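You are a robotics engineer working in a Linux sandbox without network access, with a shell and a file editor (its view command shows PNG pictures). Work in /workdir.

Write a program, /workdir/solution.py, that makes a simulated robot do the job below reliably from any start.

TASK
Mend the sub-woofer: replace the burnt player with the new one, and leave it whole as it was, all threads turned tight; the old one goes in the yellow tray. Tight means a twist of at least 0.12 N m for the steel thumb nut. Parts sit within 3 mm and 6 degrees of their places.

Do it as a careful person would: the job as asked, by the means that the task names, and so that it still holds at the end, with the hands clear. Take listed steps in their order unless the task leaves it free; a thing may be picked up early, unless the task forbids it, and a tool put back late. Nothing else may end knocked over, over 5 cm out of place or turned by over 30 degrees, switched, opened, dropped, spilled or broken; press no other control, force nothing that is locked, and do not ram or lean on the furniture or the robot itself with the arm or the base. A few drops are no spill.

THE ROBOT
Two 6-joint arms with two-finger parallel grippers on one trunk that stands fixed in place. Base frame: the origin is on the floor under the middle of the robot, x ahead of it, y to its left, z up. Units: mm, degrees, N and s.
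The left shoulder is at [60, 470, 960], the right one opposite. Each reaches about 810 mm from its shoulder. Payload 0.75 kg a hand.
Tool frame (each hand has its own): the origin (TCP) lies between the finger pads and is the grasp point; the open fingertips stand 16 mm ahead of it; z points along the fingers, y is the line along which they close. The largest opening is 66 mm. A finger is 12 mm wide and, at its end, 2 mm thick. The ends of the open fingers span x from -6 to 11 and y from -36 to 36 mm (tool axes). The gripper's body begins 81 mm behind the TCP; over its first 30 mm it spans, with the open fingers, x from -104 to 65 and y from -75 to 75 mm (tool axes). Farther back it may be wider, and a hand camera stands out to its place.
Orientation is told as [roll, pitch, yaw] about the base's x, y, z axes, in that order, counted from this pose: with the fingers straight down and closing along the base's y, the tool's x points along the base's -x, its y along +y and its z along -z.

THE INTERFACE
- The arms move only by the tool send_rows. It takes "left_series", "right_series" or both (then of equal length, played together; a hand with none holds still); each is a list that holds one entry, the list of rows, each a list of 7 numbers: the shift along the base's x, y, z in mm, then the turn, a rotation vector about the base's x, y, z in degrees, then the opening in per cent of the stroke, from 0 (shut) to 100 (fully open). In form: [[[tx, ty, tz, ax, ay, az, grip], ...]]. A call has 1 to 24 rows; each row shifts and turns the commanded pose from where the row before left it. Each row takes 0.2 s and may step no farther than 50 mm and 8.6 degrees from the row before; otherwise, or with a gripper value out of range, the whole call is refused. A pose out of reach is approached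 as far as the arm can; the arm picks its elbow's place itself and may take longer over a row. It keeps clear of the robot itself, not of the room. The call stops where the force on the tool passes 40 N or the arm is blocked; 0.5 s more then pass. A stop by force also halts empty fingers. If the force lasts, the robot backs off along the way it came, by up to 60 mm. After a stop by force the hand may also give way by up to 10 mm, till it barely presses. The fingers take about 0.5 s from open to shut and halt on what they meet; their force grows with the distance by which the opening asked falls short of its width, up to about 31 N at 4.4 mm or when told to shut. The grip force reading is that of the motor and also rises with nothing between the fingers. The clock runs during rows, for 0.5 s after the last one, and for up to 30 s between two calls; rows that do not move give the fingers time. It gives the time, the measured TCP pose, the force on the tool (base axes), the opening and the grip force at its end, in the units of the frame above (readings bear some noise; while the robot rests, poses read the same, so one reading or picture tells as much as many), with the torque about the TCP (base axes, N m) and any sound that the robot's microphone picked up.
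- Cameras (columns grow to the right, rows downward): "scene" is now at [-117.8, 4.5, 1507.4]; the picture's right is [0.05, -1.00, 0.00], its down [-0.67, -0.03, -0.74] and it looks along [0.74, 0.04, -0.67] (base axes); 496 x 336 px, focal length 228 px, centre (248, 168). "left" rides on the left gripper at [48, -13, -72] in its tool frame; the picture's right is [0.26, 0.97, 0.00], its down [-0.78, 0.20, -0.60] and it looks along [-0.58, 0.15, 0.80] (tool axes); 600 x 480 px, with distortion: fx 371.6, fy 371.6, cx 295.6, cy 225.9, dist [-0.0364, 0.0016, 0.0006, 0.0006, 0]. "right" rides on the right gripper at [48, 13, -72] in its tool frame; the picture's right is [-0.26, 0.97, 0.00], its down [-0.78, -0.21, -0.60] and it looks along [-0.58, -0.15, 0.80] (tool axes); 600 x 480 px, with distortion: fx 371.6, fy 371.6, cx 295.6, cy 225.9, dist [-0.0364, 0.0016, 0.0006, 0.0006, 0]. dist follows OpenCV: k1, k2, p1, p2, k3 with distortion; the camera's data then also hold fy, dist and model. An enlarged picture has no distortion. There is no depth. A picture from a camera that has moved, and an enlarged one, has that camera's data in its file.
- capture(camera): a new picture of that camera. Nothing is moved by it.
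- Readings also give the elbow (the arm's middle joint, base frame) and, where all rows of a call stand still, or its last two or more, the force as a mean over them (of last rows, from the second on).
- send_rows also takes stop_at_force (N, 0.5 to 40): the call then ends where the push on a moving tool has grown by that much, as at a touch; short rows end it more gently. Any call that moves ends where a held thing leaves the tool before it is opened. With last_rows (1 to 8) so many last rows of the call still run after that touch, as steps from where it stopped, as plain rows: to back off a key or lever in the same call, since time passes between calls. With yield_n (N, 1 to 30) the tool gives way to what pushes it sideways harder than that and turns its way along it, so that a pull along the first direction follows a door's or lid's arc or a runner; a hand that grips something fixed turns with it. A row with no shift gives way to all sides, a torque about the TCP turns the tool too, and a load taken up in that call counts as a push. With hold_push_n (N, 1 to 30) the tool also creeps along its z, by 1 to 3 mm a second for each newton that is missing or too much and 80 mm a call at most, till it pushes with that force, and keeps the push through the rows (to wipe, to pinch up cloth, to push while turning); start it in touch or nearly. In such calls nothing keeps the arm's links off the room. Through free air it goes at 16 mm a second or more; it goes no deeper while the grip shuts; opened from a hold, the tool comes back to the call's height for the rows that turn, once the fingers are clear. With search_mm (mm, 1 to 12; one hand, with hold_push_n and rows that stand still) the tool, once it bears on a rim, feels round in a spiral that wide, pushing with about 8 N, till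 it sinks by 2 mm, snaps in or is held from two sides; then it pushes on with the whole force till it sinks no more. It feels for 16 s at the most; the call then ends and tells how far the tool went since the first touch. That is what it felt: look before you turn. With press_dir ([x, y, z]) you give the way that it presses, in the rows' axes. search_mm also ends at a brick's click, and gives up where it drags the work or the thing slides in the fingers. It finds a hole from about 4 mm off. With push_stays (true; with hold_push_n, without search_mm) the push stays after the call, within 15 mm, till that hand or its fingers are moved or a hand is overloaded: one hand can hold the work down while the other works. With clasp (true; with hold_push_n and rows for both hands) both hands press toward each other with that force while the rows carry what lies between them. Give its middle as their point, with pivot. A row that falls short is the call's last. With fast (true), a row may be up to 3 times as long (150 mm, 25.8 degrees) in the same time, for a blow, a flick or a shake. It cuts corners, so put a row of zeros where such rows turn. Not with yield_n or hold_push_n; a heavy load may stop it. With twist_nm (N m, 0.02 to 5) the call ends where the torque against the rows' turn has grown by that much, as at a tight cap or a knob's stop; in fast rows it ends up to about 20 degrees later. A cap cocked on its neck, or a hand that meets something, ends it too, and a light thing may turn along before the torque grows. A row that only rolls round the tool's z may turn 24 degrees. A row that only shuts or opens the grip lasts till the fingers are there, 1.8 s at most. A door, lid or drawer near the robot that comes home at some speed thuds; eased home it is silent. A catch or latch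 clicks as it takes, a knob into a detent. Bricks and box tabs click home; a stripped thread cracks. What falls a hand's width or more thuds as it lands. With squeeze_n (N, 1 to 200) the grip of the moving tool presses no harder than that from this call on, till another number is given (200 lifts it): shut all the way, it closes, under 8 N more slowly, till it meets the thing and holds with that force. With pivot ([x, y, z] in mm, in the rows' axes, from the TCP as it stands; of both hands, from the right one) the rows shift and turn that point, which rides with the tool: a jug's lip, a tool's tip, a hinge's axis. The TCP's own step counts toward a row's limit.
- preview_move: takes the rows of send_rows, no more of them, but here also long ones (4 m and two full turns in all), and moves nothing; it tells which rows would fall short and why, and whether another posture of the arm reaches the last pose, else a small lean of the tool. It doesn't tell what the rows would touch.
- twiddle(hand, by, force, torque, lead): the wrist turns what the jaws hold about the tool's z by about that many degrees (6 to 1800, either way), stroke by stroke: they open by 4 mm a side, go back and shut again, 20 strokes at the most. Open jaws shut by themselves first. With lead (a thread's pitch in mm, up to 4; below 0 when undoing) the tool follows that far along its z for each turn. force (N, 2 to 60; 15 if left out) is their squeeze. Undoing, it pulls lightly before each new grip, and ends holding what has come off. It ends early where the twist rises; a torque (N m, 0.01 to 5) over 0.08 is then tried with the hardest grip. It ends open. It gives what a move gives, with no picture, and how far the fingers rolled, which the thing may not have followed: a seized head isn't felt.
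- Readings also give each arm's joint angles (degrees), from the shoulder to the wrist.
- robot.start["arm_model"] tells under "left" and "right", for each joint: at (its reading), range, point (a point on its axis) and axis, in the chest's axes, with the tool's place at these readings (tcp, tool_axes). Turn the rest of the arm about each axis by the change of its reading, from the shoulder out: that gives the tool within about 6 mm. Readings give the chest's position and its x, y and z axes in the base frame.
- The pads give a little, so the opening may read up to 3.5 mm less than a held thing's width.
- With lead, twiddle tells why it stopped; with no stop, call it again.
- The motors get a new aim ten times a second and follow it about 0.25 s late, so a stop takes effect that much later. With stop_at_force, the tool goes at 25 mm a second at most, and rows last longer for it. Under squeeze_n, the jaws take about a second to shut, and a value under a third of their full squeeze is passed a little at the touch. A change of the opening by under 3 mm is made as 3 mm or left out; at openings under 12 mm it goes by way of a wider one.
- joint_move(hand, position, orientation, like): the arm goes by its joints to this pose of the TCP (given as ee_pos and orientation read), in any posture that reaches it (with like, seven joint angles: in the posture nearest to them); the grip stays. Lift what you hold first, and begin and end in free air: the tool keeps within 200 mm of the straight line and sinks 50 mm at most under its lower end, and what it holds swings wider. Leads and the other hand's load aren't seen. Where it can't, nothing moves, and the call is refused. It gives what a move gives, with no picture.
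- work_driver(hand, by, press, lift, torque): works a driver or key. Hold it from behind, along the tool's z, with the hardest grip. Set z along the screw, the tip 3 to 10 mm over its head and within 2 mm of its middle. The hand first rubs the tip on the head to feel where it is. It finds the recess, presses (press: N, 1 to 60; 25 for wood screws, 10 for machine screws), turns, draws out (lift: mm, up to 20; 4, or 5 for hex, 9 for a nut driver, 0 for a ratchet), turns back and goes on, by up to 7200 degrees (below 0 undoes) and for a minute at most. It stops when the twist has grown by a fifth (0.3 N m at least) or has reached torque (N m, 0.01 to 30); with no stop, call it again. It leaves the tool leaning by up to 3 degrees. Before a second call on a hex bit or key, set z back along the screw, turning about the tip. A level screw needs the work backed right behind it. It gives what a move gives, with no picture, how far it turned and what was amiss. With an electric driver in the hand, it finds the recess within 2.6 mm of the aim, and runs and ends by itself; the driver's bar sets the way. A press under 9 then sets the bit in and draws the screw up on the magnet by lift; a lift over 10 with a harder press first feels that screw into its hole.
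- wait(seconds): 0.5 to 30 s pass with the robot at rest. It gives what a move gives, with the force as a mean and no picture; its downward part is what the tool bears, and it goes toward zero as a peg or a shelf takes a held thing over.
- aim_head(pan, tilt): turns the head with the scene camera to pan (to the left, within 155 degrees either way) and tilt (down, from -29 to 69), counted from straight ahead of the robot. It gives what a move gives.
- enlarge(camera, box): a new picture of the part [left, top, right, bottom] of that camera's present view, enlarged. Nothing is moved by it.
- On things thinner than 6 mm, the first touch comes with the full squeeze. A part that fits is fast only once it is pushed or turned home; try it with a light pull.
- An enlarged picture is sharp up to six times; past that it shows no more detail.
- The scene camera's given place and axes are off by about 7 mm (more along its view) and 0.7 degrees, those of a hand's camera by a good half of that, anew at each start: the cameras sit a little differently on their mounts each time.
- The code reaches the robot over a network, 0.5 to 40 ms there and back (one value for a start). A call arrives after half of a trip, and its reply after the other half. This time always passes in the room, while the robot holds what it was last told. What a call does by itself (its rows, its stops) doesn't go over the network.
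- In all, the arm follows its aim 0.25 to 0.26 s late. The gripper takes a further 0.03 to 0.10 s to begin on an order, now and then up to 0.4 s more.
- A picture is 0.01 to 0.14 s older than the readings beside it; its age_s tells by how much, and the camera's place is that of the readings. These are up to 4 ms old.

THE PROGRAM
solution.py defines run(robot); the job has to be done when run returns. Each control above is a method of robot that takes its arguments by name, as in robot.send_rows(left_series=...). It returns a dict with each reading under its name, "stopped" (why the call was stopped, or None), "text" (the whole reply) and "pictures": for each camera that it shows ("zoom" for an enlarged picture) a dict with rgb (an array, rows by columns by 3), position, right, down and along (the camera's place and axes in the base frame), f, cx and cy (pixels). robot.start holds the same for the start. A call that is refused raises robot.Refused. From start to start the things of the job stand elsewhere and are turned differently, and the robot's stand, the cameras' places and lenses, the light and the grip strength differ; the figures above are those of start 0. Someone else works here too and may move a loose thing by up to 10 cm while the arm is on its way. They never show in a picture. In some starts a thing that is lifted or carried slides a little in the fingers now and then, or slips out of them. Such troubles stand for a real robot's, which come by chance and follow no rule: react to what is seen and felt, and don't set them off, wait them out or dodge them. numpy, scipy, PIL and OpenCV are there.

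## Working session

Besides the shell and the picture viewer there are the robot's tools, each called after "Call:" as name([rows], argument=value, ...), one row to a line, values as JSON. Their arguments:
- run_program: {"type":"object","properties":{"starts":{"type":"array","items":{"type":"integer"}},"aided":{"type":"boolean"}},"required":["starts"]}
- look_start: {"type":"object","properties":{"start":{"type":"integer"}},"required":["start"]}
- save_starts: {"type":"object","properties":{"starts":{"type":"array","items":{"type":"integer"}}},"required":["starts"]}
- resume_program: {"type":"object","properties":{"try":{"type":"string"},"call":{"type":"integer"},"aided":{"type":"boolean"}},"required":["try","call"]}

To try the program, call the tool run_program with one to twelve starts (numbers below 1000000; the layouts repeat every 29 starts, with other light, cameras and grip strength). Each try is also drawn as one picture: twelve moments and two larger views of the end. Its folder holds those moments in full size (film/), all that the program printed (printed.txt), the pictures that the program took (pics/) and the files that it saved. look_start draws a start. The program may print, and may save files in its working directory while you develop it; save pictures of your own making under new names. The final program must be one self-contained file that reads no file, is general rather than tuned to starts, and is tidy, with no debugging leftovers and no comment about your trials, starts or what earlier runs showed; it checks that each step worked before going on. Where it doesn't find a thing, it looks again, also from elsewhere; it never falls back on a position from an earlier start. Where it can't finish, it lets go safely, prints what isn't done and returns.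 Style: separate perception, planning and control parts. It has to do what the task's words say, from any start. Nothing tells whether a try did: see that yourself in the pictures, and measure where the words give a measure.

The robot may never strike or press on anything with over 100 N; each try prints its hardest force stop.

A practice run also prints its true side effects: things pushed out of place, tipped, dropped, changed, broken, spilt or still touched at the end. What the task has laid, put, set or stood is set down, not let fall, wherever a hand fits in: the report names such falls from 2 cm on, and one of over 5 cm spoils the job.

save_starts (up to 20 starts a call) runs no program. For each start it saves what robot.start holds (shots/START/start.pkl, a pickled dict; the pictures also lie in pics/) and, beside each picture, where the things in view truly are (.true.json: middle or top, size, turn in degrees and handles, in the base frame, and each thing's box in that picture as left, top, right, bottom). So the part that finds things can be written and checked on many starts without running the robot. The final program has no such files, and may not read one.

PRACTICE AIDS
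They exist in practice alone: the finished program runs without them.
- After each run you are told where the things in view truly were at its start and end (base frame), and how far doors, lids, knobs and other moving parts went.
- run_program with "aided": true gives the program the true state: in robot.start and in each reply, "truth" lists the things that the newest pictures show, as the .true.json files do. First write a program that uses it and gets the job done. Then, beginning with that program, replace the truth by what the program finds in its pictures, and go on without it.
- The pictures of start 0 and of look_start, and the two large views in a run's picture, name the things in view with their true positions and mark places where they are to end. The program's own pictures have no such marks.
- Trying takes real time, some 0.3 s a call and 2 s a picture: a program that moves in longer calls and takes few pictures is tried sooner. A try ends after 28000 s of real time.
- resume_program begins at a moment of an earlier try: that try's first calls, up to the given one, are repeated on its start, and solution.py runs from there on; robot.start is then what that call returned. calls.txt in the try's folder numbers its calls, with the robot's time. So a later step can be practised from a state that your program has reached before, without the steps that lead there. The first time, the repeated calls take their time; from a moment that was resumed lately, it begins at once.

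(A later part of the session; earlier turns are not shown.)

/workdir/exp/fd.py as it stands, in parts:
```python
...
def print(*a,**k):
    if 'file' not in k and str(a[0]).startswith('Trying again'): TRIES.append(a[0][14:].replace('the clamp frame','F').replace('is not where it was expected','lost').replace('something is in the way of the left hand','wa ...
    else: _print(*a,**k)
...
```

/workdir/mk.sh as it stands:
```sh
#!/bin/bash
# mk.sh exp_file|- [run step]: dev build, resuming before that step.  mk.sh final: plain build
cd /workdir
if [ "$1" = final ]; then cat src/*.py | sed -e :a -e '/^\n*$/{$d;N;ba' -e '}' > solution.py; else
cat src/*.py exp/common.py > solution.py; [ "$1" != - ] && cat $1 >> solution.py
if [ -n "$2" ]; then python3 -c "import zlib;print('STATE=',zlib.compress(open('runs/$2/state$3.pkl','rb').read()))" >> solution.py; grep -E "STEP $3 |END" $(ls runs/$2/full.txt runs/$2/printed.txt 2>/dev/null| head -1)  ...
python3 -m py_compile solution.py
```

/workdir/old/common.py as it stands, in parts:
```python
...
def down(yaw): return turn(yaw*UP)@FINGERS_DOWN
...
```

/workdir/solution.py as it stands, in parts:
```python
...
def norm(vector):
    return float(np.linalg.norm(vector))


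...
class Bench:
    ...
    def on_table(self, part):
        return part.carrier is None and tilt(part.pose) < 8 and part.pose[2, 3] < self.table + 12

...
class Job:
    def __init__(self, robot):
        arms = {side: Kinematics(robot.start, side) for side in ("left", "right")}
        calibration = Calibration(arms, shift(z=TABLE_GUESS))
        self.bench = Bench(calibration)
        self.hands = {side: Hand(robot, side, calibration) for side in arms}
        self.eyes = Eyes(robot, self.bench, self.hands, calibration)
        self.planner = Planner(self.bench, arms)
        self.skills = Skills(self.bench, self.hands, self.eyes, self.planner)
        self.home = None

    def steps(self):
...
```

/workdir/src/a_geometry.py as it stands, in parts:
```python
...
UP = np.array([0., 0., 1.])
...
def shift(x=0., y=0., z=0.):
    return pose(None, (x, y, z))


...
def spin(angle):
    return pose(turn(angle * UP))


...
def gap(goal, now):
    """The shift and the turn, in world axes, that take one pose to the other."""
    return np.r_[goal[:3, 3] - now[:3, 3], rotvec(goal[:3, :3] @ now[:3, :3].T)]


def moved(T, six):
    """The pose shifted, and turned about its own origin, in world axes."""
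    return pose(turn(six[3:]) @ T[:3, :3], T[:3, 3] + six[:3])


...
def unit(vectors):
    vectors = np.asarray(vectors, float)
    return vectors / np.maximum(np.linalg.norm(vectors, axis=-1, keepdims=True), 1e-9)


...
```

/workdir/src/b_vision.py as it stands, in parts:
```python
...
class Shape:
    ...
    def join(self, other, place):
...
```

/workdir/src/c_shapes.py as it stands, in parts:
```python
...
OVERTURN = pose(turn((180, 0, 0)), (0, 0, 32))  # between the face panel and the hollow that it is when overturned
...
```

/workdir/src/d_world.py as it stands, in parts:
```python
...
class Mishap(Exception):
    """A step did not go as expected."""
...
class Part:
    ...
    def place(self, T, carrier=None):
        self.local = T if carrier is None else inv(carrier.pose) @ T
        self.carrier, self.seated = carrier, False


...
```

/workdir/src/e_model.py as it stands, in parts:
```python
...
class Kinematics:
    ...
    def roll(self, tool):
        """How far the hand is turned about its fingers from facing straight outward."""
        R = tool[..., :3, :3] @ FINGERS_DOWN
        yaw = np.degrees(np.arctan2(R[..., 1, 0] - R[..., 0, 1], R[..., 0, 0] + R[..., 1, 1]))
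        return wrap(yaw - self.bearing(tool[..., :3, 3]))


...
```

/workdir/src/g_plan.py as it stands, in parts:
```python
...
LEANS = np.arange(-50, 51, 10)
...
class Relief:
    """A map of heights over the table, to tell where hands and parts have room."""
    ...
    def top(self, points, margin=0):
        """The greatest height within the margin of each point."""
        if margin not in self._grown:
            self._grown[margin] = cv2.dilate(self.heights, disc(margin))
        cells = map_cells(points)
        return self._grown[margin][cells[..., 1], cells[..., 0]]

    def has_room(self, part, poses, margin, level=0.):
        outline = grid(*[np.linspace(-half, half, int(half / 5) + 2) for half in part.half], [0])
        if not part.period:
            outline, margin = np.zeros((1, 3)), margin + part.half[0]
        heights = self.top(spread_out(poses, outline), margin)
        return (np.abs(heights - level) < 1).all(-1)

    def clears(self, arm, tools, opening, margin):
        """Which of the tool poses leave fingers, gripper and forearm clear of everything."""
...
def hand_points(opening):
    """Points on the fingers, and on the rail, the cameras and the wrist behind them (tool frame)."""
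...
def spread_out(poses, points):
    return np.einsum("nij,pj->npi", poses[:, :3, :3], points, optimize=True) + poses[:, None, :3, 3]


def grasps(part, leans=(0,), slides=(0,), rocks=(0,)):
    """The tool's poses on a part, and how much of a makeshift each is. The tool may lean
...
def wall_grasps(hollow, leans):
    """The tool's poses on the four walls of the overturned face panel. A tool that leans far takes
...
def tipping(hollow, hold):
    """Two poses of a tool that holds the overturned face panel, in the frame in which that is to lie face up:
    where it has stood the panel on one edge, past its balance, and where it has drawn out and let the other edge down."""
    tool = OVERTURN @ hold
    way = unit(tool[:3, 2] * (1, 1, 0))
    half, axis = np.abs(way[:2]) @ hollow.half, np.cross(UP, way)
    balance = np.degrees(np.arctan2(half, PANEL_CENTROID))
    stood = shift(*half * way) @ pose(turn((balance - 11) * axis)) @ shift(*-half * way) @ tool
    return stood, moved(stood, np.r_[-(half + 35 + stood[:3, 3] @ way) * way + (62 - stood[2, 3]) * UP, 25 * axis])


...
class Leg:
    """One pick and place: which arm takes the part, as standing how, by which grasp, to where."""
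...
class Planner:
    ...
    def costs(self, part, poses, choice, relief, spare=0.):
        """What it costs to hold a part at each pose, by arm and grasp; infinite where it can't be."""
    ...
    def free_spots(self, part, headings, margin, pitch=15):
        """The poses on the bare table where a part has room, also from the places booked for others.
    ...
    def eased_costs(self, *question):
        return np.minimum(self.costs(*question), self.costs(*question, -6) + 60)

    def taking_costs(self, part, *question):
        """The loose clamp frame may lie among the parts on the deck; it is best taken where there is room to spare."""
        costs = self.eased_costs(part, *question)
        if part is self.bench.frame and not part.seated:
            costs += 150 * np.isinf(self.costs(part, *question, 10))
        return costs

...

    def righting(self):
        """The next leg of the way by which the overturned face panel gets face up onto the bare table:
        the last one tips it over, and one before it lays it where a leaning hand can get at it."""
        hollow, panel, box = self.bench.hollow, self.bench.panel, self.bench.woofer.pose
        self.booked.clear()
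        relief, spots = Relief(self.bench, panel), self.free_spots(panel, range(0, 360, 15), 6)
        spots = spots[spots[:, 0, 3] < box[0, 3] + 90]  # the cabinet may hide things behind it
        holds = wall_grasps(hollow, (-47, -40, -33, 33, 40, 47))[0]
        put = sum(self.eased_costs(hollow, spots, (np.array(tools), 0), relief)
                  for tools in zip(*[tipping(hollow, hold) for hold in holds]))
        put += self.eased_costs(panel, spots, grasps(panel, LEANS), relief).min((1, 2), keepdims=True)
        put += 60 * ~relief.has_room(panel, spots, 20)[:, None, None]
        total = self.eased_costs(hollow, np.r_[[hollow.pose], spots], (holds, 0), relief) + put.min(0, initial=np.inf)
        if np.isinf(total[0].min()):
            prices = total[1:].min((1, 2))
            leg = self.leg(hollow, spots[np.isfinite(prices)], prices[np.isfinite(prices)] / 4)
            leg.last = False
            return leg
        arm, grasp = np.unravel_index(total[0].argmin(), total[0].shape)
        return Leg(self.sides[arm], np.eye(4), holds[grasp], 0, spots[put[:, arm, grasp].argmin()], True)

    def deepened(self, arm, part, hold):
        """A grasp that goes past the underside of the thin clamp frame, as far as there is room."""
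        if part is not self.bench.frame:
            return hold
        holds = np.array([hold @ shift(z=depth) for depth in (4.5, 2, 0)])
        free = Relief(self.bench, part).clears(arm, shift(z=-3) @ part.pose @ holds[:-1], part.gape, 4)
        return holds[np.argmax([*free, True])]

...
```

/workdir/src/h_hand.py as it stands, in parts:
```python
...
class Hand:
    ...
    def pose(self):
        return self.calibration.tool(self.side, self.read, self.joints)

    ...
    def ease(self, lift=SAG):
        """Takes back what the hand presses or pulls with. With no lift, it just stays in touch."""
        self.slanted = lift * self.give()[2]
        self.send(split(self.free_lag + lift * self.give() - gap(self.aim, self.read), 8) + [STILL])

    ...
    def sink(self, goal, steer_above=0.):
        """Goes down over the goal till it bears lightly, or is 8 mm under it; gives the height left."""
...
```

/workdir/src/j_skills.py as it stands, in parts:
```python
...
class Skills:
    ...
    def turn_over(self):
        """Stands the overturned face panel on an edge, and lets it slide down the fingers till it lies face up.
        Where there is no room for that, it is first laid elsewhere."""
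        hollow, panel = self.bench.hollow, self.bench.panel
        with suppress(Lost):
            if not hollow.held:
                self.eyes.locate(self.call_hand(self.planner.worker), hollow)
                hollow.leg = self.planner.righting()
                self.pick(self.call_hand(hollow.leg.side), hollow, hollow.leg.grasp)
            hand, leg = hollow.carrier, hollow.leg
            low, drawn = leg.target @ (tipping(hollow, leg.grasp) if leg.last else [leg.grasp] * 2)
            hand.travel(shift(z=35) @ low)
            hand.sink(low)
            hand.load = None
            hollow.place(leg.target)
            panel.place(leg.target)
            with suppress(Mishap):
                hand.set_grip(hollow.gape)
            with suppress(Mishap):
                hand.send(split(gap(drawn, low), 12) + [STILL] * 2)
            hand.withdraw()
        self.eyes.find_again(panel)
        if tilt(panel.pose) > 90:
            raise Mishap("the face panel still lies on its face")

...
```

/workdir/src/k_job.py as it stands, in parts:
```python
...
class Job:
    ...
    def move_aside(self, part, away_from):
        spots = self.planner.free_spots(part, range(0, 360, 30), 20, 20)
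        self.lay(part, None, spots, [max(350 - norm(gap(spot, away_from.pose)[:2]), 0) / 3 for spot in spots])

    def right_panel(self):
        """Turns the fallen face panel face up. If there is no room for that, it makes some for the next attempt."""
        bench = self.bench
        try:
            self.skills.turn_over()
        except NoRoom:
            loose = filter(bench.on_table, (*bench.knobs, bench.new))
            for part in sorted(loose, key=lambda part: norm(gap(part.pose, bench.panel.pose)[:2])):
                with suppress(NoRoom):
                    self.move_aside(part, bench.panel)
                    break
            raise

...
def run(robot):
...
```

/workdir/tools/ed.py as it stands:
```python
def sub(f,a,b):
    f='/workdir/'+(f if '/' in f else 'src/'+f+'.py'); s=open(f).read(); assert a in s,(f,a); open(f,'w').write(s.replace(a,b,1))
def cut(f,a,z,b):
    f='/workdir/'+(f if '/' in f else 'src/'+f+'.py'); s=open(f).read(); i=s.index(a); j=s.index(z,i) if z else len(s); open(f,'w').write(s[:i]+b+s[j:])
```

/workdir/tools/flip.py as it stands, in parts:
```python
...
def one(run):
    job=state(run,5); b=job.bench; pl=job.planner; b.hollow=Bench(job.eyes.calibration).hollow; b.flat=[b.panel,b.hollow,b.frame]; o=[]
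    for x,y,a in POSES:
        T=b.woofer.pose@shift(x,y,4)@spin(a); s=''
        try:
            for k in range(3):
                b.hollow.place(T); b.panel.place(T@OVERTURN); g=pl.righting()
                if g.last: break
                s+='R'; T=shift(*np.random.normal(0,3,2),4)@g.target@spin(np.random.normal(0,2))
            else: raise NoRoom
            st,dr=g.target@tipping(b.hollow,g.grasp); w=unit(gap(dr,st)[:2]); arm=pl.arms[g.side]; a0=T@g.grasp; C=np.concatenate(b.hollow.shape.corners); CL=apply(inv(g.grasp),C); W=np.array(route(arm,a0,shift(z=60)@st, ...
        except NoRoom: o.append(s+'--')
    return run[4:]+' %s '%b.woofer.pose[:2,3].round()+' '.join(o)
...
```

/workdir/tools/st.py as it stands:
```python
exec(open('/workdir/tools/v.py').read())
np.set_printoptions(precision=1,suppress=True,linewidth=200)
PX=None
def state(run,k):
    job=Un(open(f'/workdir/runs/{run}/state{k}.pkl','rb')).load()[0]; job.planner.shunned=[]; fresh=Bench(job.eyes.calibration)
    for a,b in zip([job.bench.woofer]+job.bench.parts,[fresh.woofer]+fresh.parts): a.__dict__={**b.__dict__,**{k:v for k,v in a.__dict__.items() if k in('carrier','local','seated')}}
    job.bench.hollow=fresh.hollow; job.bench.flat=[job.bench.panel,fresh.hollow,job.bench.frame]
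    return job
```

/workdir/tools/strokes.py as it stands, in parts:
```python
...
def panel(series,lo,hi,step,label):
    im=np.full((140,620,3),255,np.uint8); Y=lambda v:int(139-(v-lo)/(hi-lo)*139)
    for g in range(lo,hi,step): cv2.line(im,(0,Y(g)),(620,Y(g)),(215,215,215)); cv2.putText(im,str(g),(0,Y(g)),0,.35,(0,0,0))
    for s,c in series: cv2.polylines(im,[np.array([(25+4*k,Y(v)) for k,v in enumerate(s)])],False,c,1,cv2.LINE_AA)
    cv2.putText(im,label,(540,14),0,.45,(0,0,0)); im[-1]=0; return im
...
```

View /workdir/view/a.jpg

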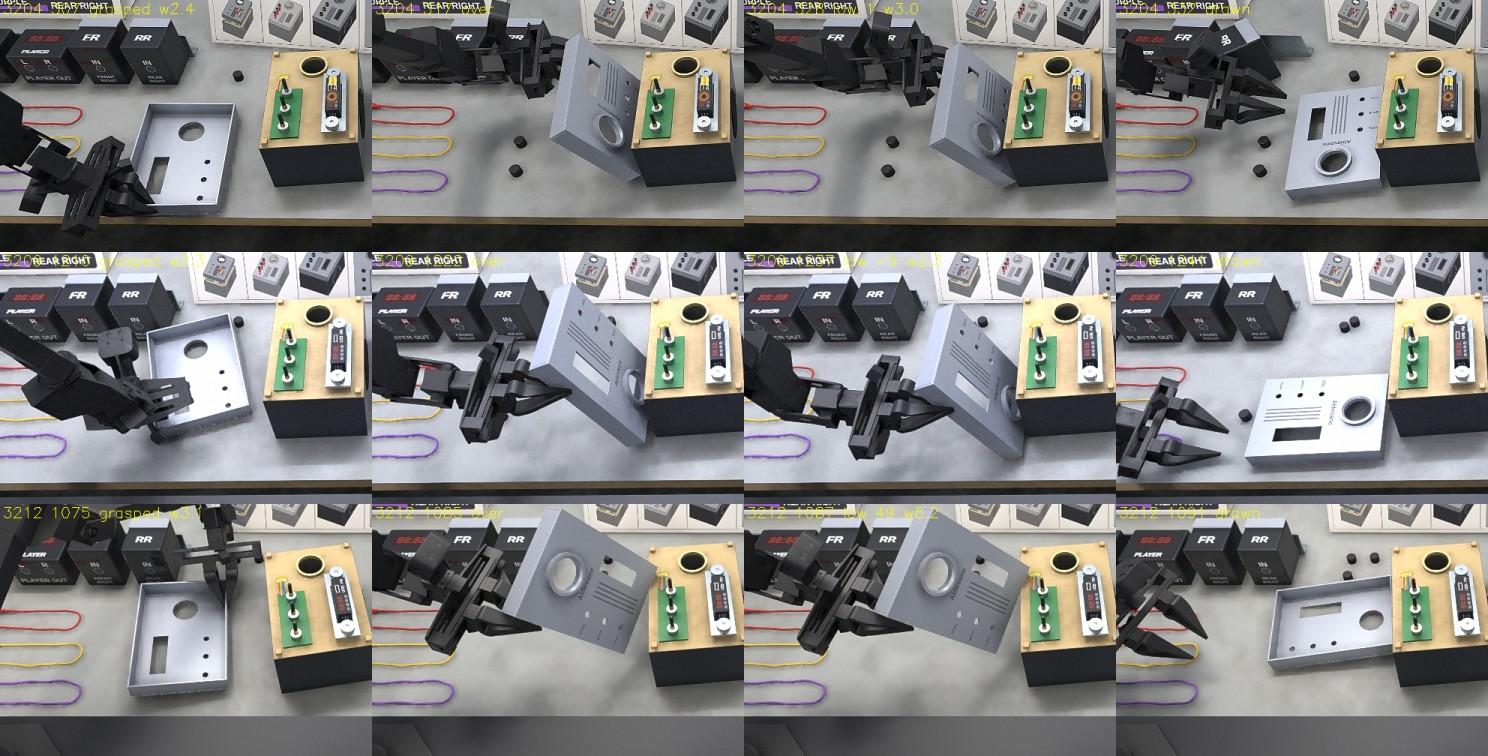

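```bash
cd /workdir && grep -n "stopped\|!" runs/072_start3212/full.txt | cut -c1-200 | head -4; cat > /tmp/h12.py <<'EOF'
exec(open('/workdir/tools/st.py').read())
job=state('072_start3204',5); b=job.bench; pl=job.planner; arm=pl.arms['left']
rel=Relief(b,b.panel); tg=shift(430,365,b.table)@spin(-165)
for hold in wall_grasps(b.hollow,(-33,33))[0]:
    st,dr=tg@tipping(b.hollow,hold)
    if st[0,3]>480 and dr[1,3]>st[1,3]+50 and abs(arm.roll(st))<135:
        W=np.array([moved(st,gap(dr,st)*s) for s in np.linspace(0,1,6)])
        print(st[:3,3],dr[:3,3],st[:3,0])
        for m in (4,10,20,30): print(m,rel.clears(arm,W,36,m)*1)
        P=spread_out(W[-1:],hand_points(36)[1])[0]; k=P[:,0]>560; print(P[k].round())
print([(x,[int(rel.top(np.array([x,y,0.]))) for y in range(460,640,20)]) for x in range(560,620,10)])
# 3214
job=state('072_start3214',16); b=job.bench; pl=job.planner
b.panel.place(shift(338,283,b.table)@spin(-88)); rel=Relief(b,b.panel)
for sp in (0,-6): print(sp,pl.costs(b.panel,[b.panel.pose],grasps(b.panel,LEANS),rel,sp)[0,0].round(),pl.costs(b.panel,[b.woofer.pose@b.panel.seat],grasps(b.panel,LEANS),rel,sp)[0,0].round(),sep='\n')
EOF
python3 /tmp/h12.py
```

```text
12:  93  139   ! None heard: pop
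20: 131  187   ! None heard: pop
27: 154  220   ! None heard: pop
38: 216  301   ! None heard: pop
[538.  363.8 839.2] [502.  498.2 802.2] [-0.   0.1 -1. ]
4 [1 0 0 0 1 1]
10 [1 0 0 0 0 1]
20 [0 0 0 0 0 0]
30 [0 0 0 0 0 0]
[]
[537.9 364.  836.2] [502.  498.2 802.2] [ 0.  -0.1  1. ]
4 [0 0 0 0 0 1]
10 [0 0 0 0 0 1]
20 [0 0 0 0 0 0]
30 [0 0 0 0 0 0]
[]
[(560, [0, 0, 12, 12, 12, 12, 12, 12, 12]), (570, [0, 0, 12, 12, 120, 120, 12, 120, 120]), (580, [0, 12, 120, 120, 120, 120, 120, 120, 120]), (590, [0, 12, 120, 120, 120, 120, 120, 120, 120]), (600, [0, 12, 120, 120, 120, 120, 120, 120, 120]), (610, [0, 12, 120, 120, 120, 120, 120, 120, 120])]
0
[inf inf inf inf inf inf inf inf inf inf inf inf inf inf inf inf inf inf inf inf inf inf]
[inf inf inf inf inf 52. 37. 40. 50. 60. 70. 52. 42. 32. 22. 22. 36. inf inf inf inf inf]
-6
[inf inf inf inf inf inf inf inf inf inf inf inf inf inf inf inf inf inf inf inf inf inf]
[inf inf inf inf inf 52. 37. 40. 50. 60. 70. 52. 42. 32. 22. 22. 36. inf inf inf inf inf]
```

```bash
cd /workdir && grep -n "limit\|passed" runs/072_start3212/rows.txt runs/072_start3212/full.txt | cut -c1-220 | head -4; python3 - <<'EOF'
exec(open('tools/ed.py').read())
cut('g_plan','    def righting(self):','    def deepened(self','''    def righting(self):
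        """The next leg of the way by which the overturned face panel gets face up onto the bare table:
        the last one tips it over, and one before it lays it where a leaning hand can get at it."""
        hollow, panel, box = self.bench.hollow, self.bench.panel, self.bench.woofer.pose
        self.booked.clear()
        relief, spots = Relief(self.bench, panel), self.free_spots(panel, range(0, 360, 15), 6)
        spots = spots[spots[:, 0, 3] < box[0, 3] + 90]  # the cabinet may hide things behind it
        holds, carrying = wall_grasps(hollow, (-47, -40, -33, 33, 40, 47))[0], grasps(panel, LEANS)
        put = sum(self.rough_costs(hollow, spots, (np.array(tools), 0), relief) / 2
                  for tools in zip(*[tipping(hollow, hold) for hold in holds]))
        back = self.rough_costs(panel, spots, carrying, relief) + self.eased_costs(panel, box @ panel.seat, carrying, relief)
        put += back.min((1, 2), keepdims=True)
        for index, hold in enumerate(OVERTURN @ holds):  # on its edge, the panel juts out by its own height
            jutting = spots @ shift(*panel.height * unit(hold[:3, 2] * (1, 1, 0)))
            put[~relief.has_room(panel, jutting, 2), :, index] += 200
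        put = put.min(0, initial=np.inf), put
        total = self.eased_costs(hollow, hollow.pose, (holds, 0), relief)[0] + put[0]
        if np.isinf(total.min()):
            prices = (self.rough_costs(hollow, spots, (holds, 0), relief) + put[0]).min((1, 2))
            leg = self.leg(hollow, spots[np.isfinite(prices)], prices[np.isfinite(prices)] / 4)
            leg.last = False
            return leg
        arm, grasp = np.unravel_index(total.argmin(), total.shape)
        return Leg(self.sides[arm], np.eye(4), holds[grasp], 0, spots[put[1][:, arm, grasp].argmin()], True)

''')
sub('g_plan','''    def taking_costs(self''','''    def rough_costs(self, *question):
        """The costs at poses that a part will only come to roughly."""
        return np.minimum(self.costs(*question, 8), self.costs(*question) + 60)

    def taking_costs(self''')
sub('g_plan','''    """Two poses of a tool that holds the overturned face panel, in the frame in which that is to lie face up:
    where it has stood the panel on one edge, past its balance, and where it has drawn out and let the other edge down."""''',
'''    """The poses of a tool that holds the overturned face panel, in the frame in which that is to lie face up: from
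    where it has stood the panel on one edge, past its balance, to where it has drawn out and let the other edge down."""''')
sub('g_plan','''    return stood, moved(stood, np.r_[-(half + 35 + stood[:3, 3] @ way) * way + (62 - stood[2, 3]) * UP, 25 * axis])
''','''    draw = np.r_[-(half + 35 + stood[:3, 3] @ way) * way + (62 - stood[2, 3]) * UP, 25 * axis]
    return [moved(stood, share * draw) for share in np.linspace(0, 1, 4)]
''')
sub('j_skills','low, drawn = leg.target @','low, *_, drawn = leg.target @')
s=open('/workdir/tools/flip.py').read()
s=s.replace("st,dr=g.target@","st,*_,dr=g.target@").replace("o.append(s+'%s%d/%d b","o.append(s+'j'*(not Relief(b,b.panel).has_room(b.panel,(shift(*-40*w)@g.target)[None],2)[0])+'%s%d/%d b")
open('/workdir/tools/flip.py','w').write(s)
EOF
time python3 tools/flip.py > /tmp/flip73.txt 2>&1; sed -E 's/ b[0-9]+-[0-9]+ w[0-9]+ z[0-9]+,//g' /tmp/flip73.txt | cut -c1-120
```

```text
runs/072_start3212/rows.txt:932:1132 1835.0 l 1 [0. 0. 0. 0. 0. 0.] tip [ 35.1 371.1   5.2] F [-5.8  2.1 13. ] Tz -0.05 w 14.4 lag [ 0.   0.   0.   0.1 -0.  -0.5] stopped in row 1 (left hand): the force on the tool passe
runs/072_start3212/full.txt:167:1132 1835   ! stopped in row 1 (left hand): the force on the tool passed its limit at 40 N (the readings are from after the stop); the commanded pose is now the measured one stopped in row
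runs/072_start3212/full.txt:168:1132 1835   ** MISHAP stopped in row 1 (left hand): the force on the tool passed its limit at 40 N (the readings are from after the stop); the commanded pose is now the measured one ['turn
start87 [415. 143.] RE40/90 E40/90 E40/90 RE40/90 RE40/90 RE40/90
start146 [355.  41.] RL40/105 RL40/105 L40/105 L40/105 jL32/105 jL32/90
start89 [425. 149.] RL32/105 L32/90 L40/105 RL40/105 RL40/105 L32/105
start90 [390. 151.] RE47/90 RRE40/90 RE40/90 RE40/90 RE40/90 RE40/90
start62 [416. 142.] -- jE40/75 E47/90 -- -- --
start121 [389. 113.] RL40/105 RL40/90 L40/90 L47/90 RL40/105 RL40/105
start122 [406. 130.] RL40/119 RL40/74 L40/90 RL40/119 RL40/119 L40/90
start94 [399. 153.] -- -- -- -- -- --
start66 [421. 155.] E40/135 E40/135 L40/105 RL32/105 E40/135 RL32/105
start67 [426. 152.] RE47/90 E40/90 E47/90 RE47/90 RE47/90 RE47/90
start126 [386. 109.] RL32/75 RL32/75 L40/90 L47/74 RL40/105 RL32/75
start98 [441. 177.] RE47/90 jE40/105 E47/90 RjE40/105 jE40/105 RE47/90
start99 [372.  82.] -- -- -- -- -- --
start129 [367.  73.] RL40/105 jE47/75 L40/105 L40/105 jE47/75 jE47/75
start101 [457. 198.] RE47/105 E47/105 E47/105 E47/105 jL32/-135 RE47/105
start73 [427. 151.] RE40/90 E40/90 E40/90 RE40/90 RE40/90 RE40/90
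start132 [382. 103.] RL40/105 RL40/105 L40/90 L47/74 RL40/105 RL40/105
start104 [397. 152.] -- -- -- -- -- --
start134 [366.  73.] jE47/60 jE47/60 L40/119 L47/74 jE47/60 jE47/60
start77 [422. 149.] RE40/90 E40/90 E40/90 RE40/90 RE40/90 RE40/90
start136 [428. 162.] RL32/90 E40/90 E47/60 RL40/90 E40/90 RL40/90
start137 [368.  73.] jE47/60 jE47/60 L40/119 L47/74 jE47/60 jE47/60
start138 [369.  73.] jE47/75 jE47/75 L40/119 jE47/75 jE47/75 jE47/75
start81 [424. 151.] RE40/90 E40/90 E40/90 RE40/90 RE47/90 RE47/90
start140 [385. 110.] -- -- -- -- -- --
start112 [440. 164.] RE47/90 E40/90 E47/90 RE47/90 E32/90 RE40/90
start142 [431. 163.] RL32/105 E40/75 L40/105 RL32/105 L32/90 RL32/105
start85 [412. 138.] -- E40/90 E47/90 -- -- --
start86 [417. 147.] RE40/90 E40/90 E40/90 RE47/90 E40/90 RE40/90
no way 32 relay 67 of 174
real	2m57.259s
user	5m1.589s
sys	0m33.348s
```

```bash
cd /workdir && python3 - <<'EOF'
exec(open('tools/ed.py').read())
cut('g_plan','    def righting(self):','    def deepened(self','''    def tipping_costs(self, spots, holds, relief):
        """What it costs to tip the overturned face panel over onto each spot, and to get it back into its seat."""
        hollow, panel = self.bench.hollow, self.bench.panel
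        costs = sum(self.rough_costs(hollow, spots, (np.array(tools), 0), relief) / 2
                    for tools in zip(*[tipping(hollow, hold) for hold in holds]))
        for index, hold in enumerate(OVERTURN @ holds):  # on its edge, the panel juts out by its own height
            jutting = spots @ shift(*panel.height * unit(hold[:3, 2] * (1, 1, 0)))
            costs[~relief.has_room(panel, jutting, 2), :, index] += 200
        choice, seat = grasps(panel, LEANS), self.bench.woofer.pose @ panel.seat
        back = self.rough_costs(panel, spots, choice, relief) + self.eased_costs(panel, seat, choice, relief)
        return costs + back.min((1, 2), keepdims=True)

    def righting(self):
        """The next leg of the way by which the overturned face panel gets face up onto the bare table:
        the last one tips it over, and one before it lays it where a leaning hand can get at it."""
        hollow, panel = self.bench.hollow, self.bench.panel
        self.booked.clear()
        relief, spots = Relief(self.bench, panel), self.free_spots(panel, range(0, 360, 15), 6)
        spots = spots[spots[:, 0, 3] < self.bench.woofer.pose[0, 3] + 90]  # the cabinet may hide things behind it
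        choice = wall_grasps(hollow, (-47, -40, -33, 33, 40, 47))
        put = self.tipping_costs(spots, choice[0], relief)
        cheapest = put.min(0, initial=np.inf)
        total = self.eased_costs(hollow, hollow.pose, choice, relief)[0] + cheapest
        if np.isfinite(total.min()):
            arm, grasp = np.unravel_index(total.argmin(), total.shape)
            return Leg(self.sides[arm], np.eye(4), choice[0][grasp], 0, spots[put[:, arm, grasp].argmin()], True)
        prices = (self.rough_costs(hollow, spots, choice, relief) + cheapest).min((1, 2))
        leg = self.leg(hollow, spots[np.isfinite(prices)], prices[np.isfinite(prices)] / 4)
        leg.last = False
        return leg

''')
sub('j_skills','''            hand.sink(low)
            hand.load = None
''','''            hand.sink(low)
            if not leg.last:
                hand.ease(0)
            hand.load = None
''')
EOF
cat > tools/flip2.py <<'EOF'
exec(open('/workdir/tools/st.py').read())
from multiprocessing import Pool
POSES=[(-12,214,0),(-49,222,-4),(-69,184,29),(-33,207,11),(-60,200,-8),(-20,250,15)]
def one(run):
    o=[]
    for x,y,a in POSES:
        job=state(run,5); b=job.bench; pl=job.planner; s=['']
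        def put(T): b.hollow.place(T); b.panel.place(T@OVERTURN)
        def lay(part,base,places,prices=0.,loosen=None):
            g=pl.leg(part,places,prices); s[0]+='k' if 'knob' in part.name else 'n'; part.place(g.target)
        def turn_over():
            g=pl.righting()
            if g.last: s[0]+='EL'[int(abs(g.grasp[1,3])>60)]; return
            s[0]+='R'; put(shift(*np.random.normal(0,3,2),4)@g.target@spin(np.random.normal(0,2))); raise Mishap('')
        job.lay=lay; job.skills.turn_over=turn_over; put(b.woofer.pose@shift(x,y,4)@spin(a))
        for k in range(7):
            with suppress(Mishap): job.right_panel(); break
        else: s[0]+='--'
        o.append(s[0])
    return run[4:]+' '+' '.join(o)
with Pool(2) as p: R=p.map(one,sys.argv[1:],1)
print(*R,sep='\n')
EOF
time python3 tools/flip2.py $(for n in 62 94 99 104 140 85; do tr ' ' '\n' < /tmp/all29.txt | grep "t$n$"; done) 072_start3194 071_start3172 071_start3175 072_start3214 072_start3204
```

```text
start62 kRL E E kRL kRL kkRE
start94 kRE kkRE kL kRE kRE kkRE
start99 kRL nnnnnnn-- kL kL kRL nnnnnnn--
start104 kRE kRE kL kRE kRE kRE
start140 kRE kkRE kL kL kRE kkRE
start85 kRL E E kRL kRE kkRE
start3194 kRE E E kRE kRE kkkkkkk--
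start3172 kkRE E E nRL E kkRE
start3175 kRE E E E E E
start3214 kRE kRE kL kRE kRE kkRE
start3204 RE E E E E E
real	3m34.558s
user	6m9.043s
sys	0m42.132s
```

```bash
cd /workdir && python3 - <<'EOF'
exec(open('tools/ed.py').read())
sub('k_job','''            loose = filter(bench.on_table, (*bench.knobs, bench.new))
            for part in sorted(loose, key=lambda part: norm(gap(part.pose, bench.panel.pose)[:2])):
                with suppress(NoRoom):
                    self.move_aside(part, bench.panel)
                    break
''','''            loose = [part for part in (*bench.knobs, bench.new) if bench.on_table(part) and part not in self.cleared]
            for part in sorted(loose, key=lambda part: norm(gap(part.pose, bench.panel.pose)[:2])):
                with suppress(NoRoom):
                    self.move_aside(part, bench.panel)
                    self.cleared.append(part)
                    break
''')
sub('k_job','''        self.home = None
''','''        self.home = None  # where the sub-woofer stood at first
        self.cleared = []  # what has been moved out of the fallen face panel's way
''')
s=open('tools/st.py').read()
if 'cleared' not in s: open('tools/st.py','w').write(s.replace("job.planner.shunned=[];","job.planner.shunned=[]; job.cleared=[];"))
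EOF
python3 tools/flip2.py 053_start99 072_start3194; awk 'length>128{print FILENAME": "FNR": "length}' src/*.py; ./mk.sh exp/pe.py && cp -r src old/src_073
```

```text
start99 kRL nkk-- kL kL kRL nkk--
start3194 kRE E E kRE kRE kkn--
src/g_plan.py: 86: 130
```

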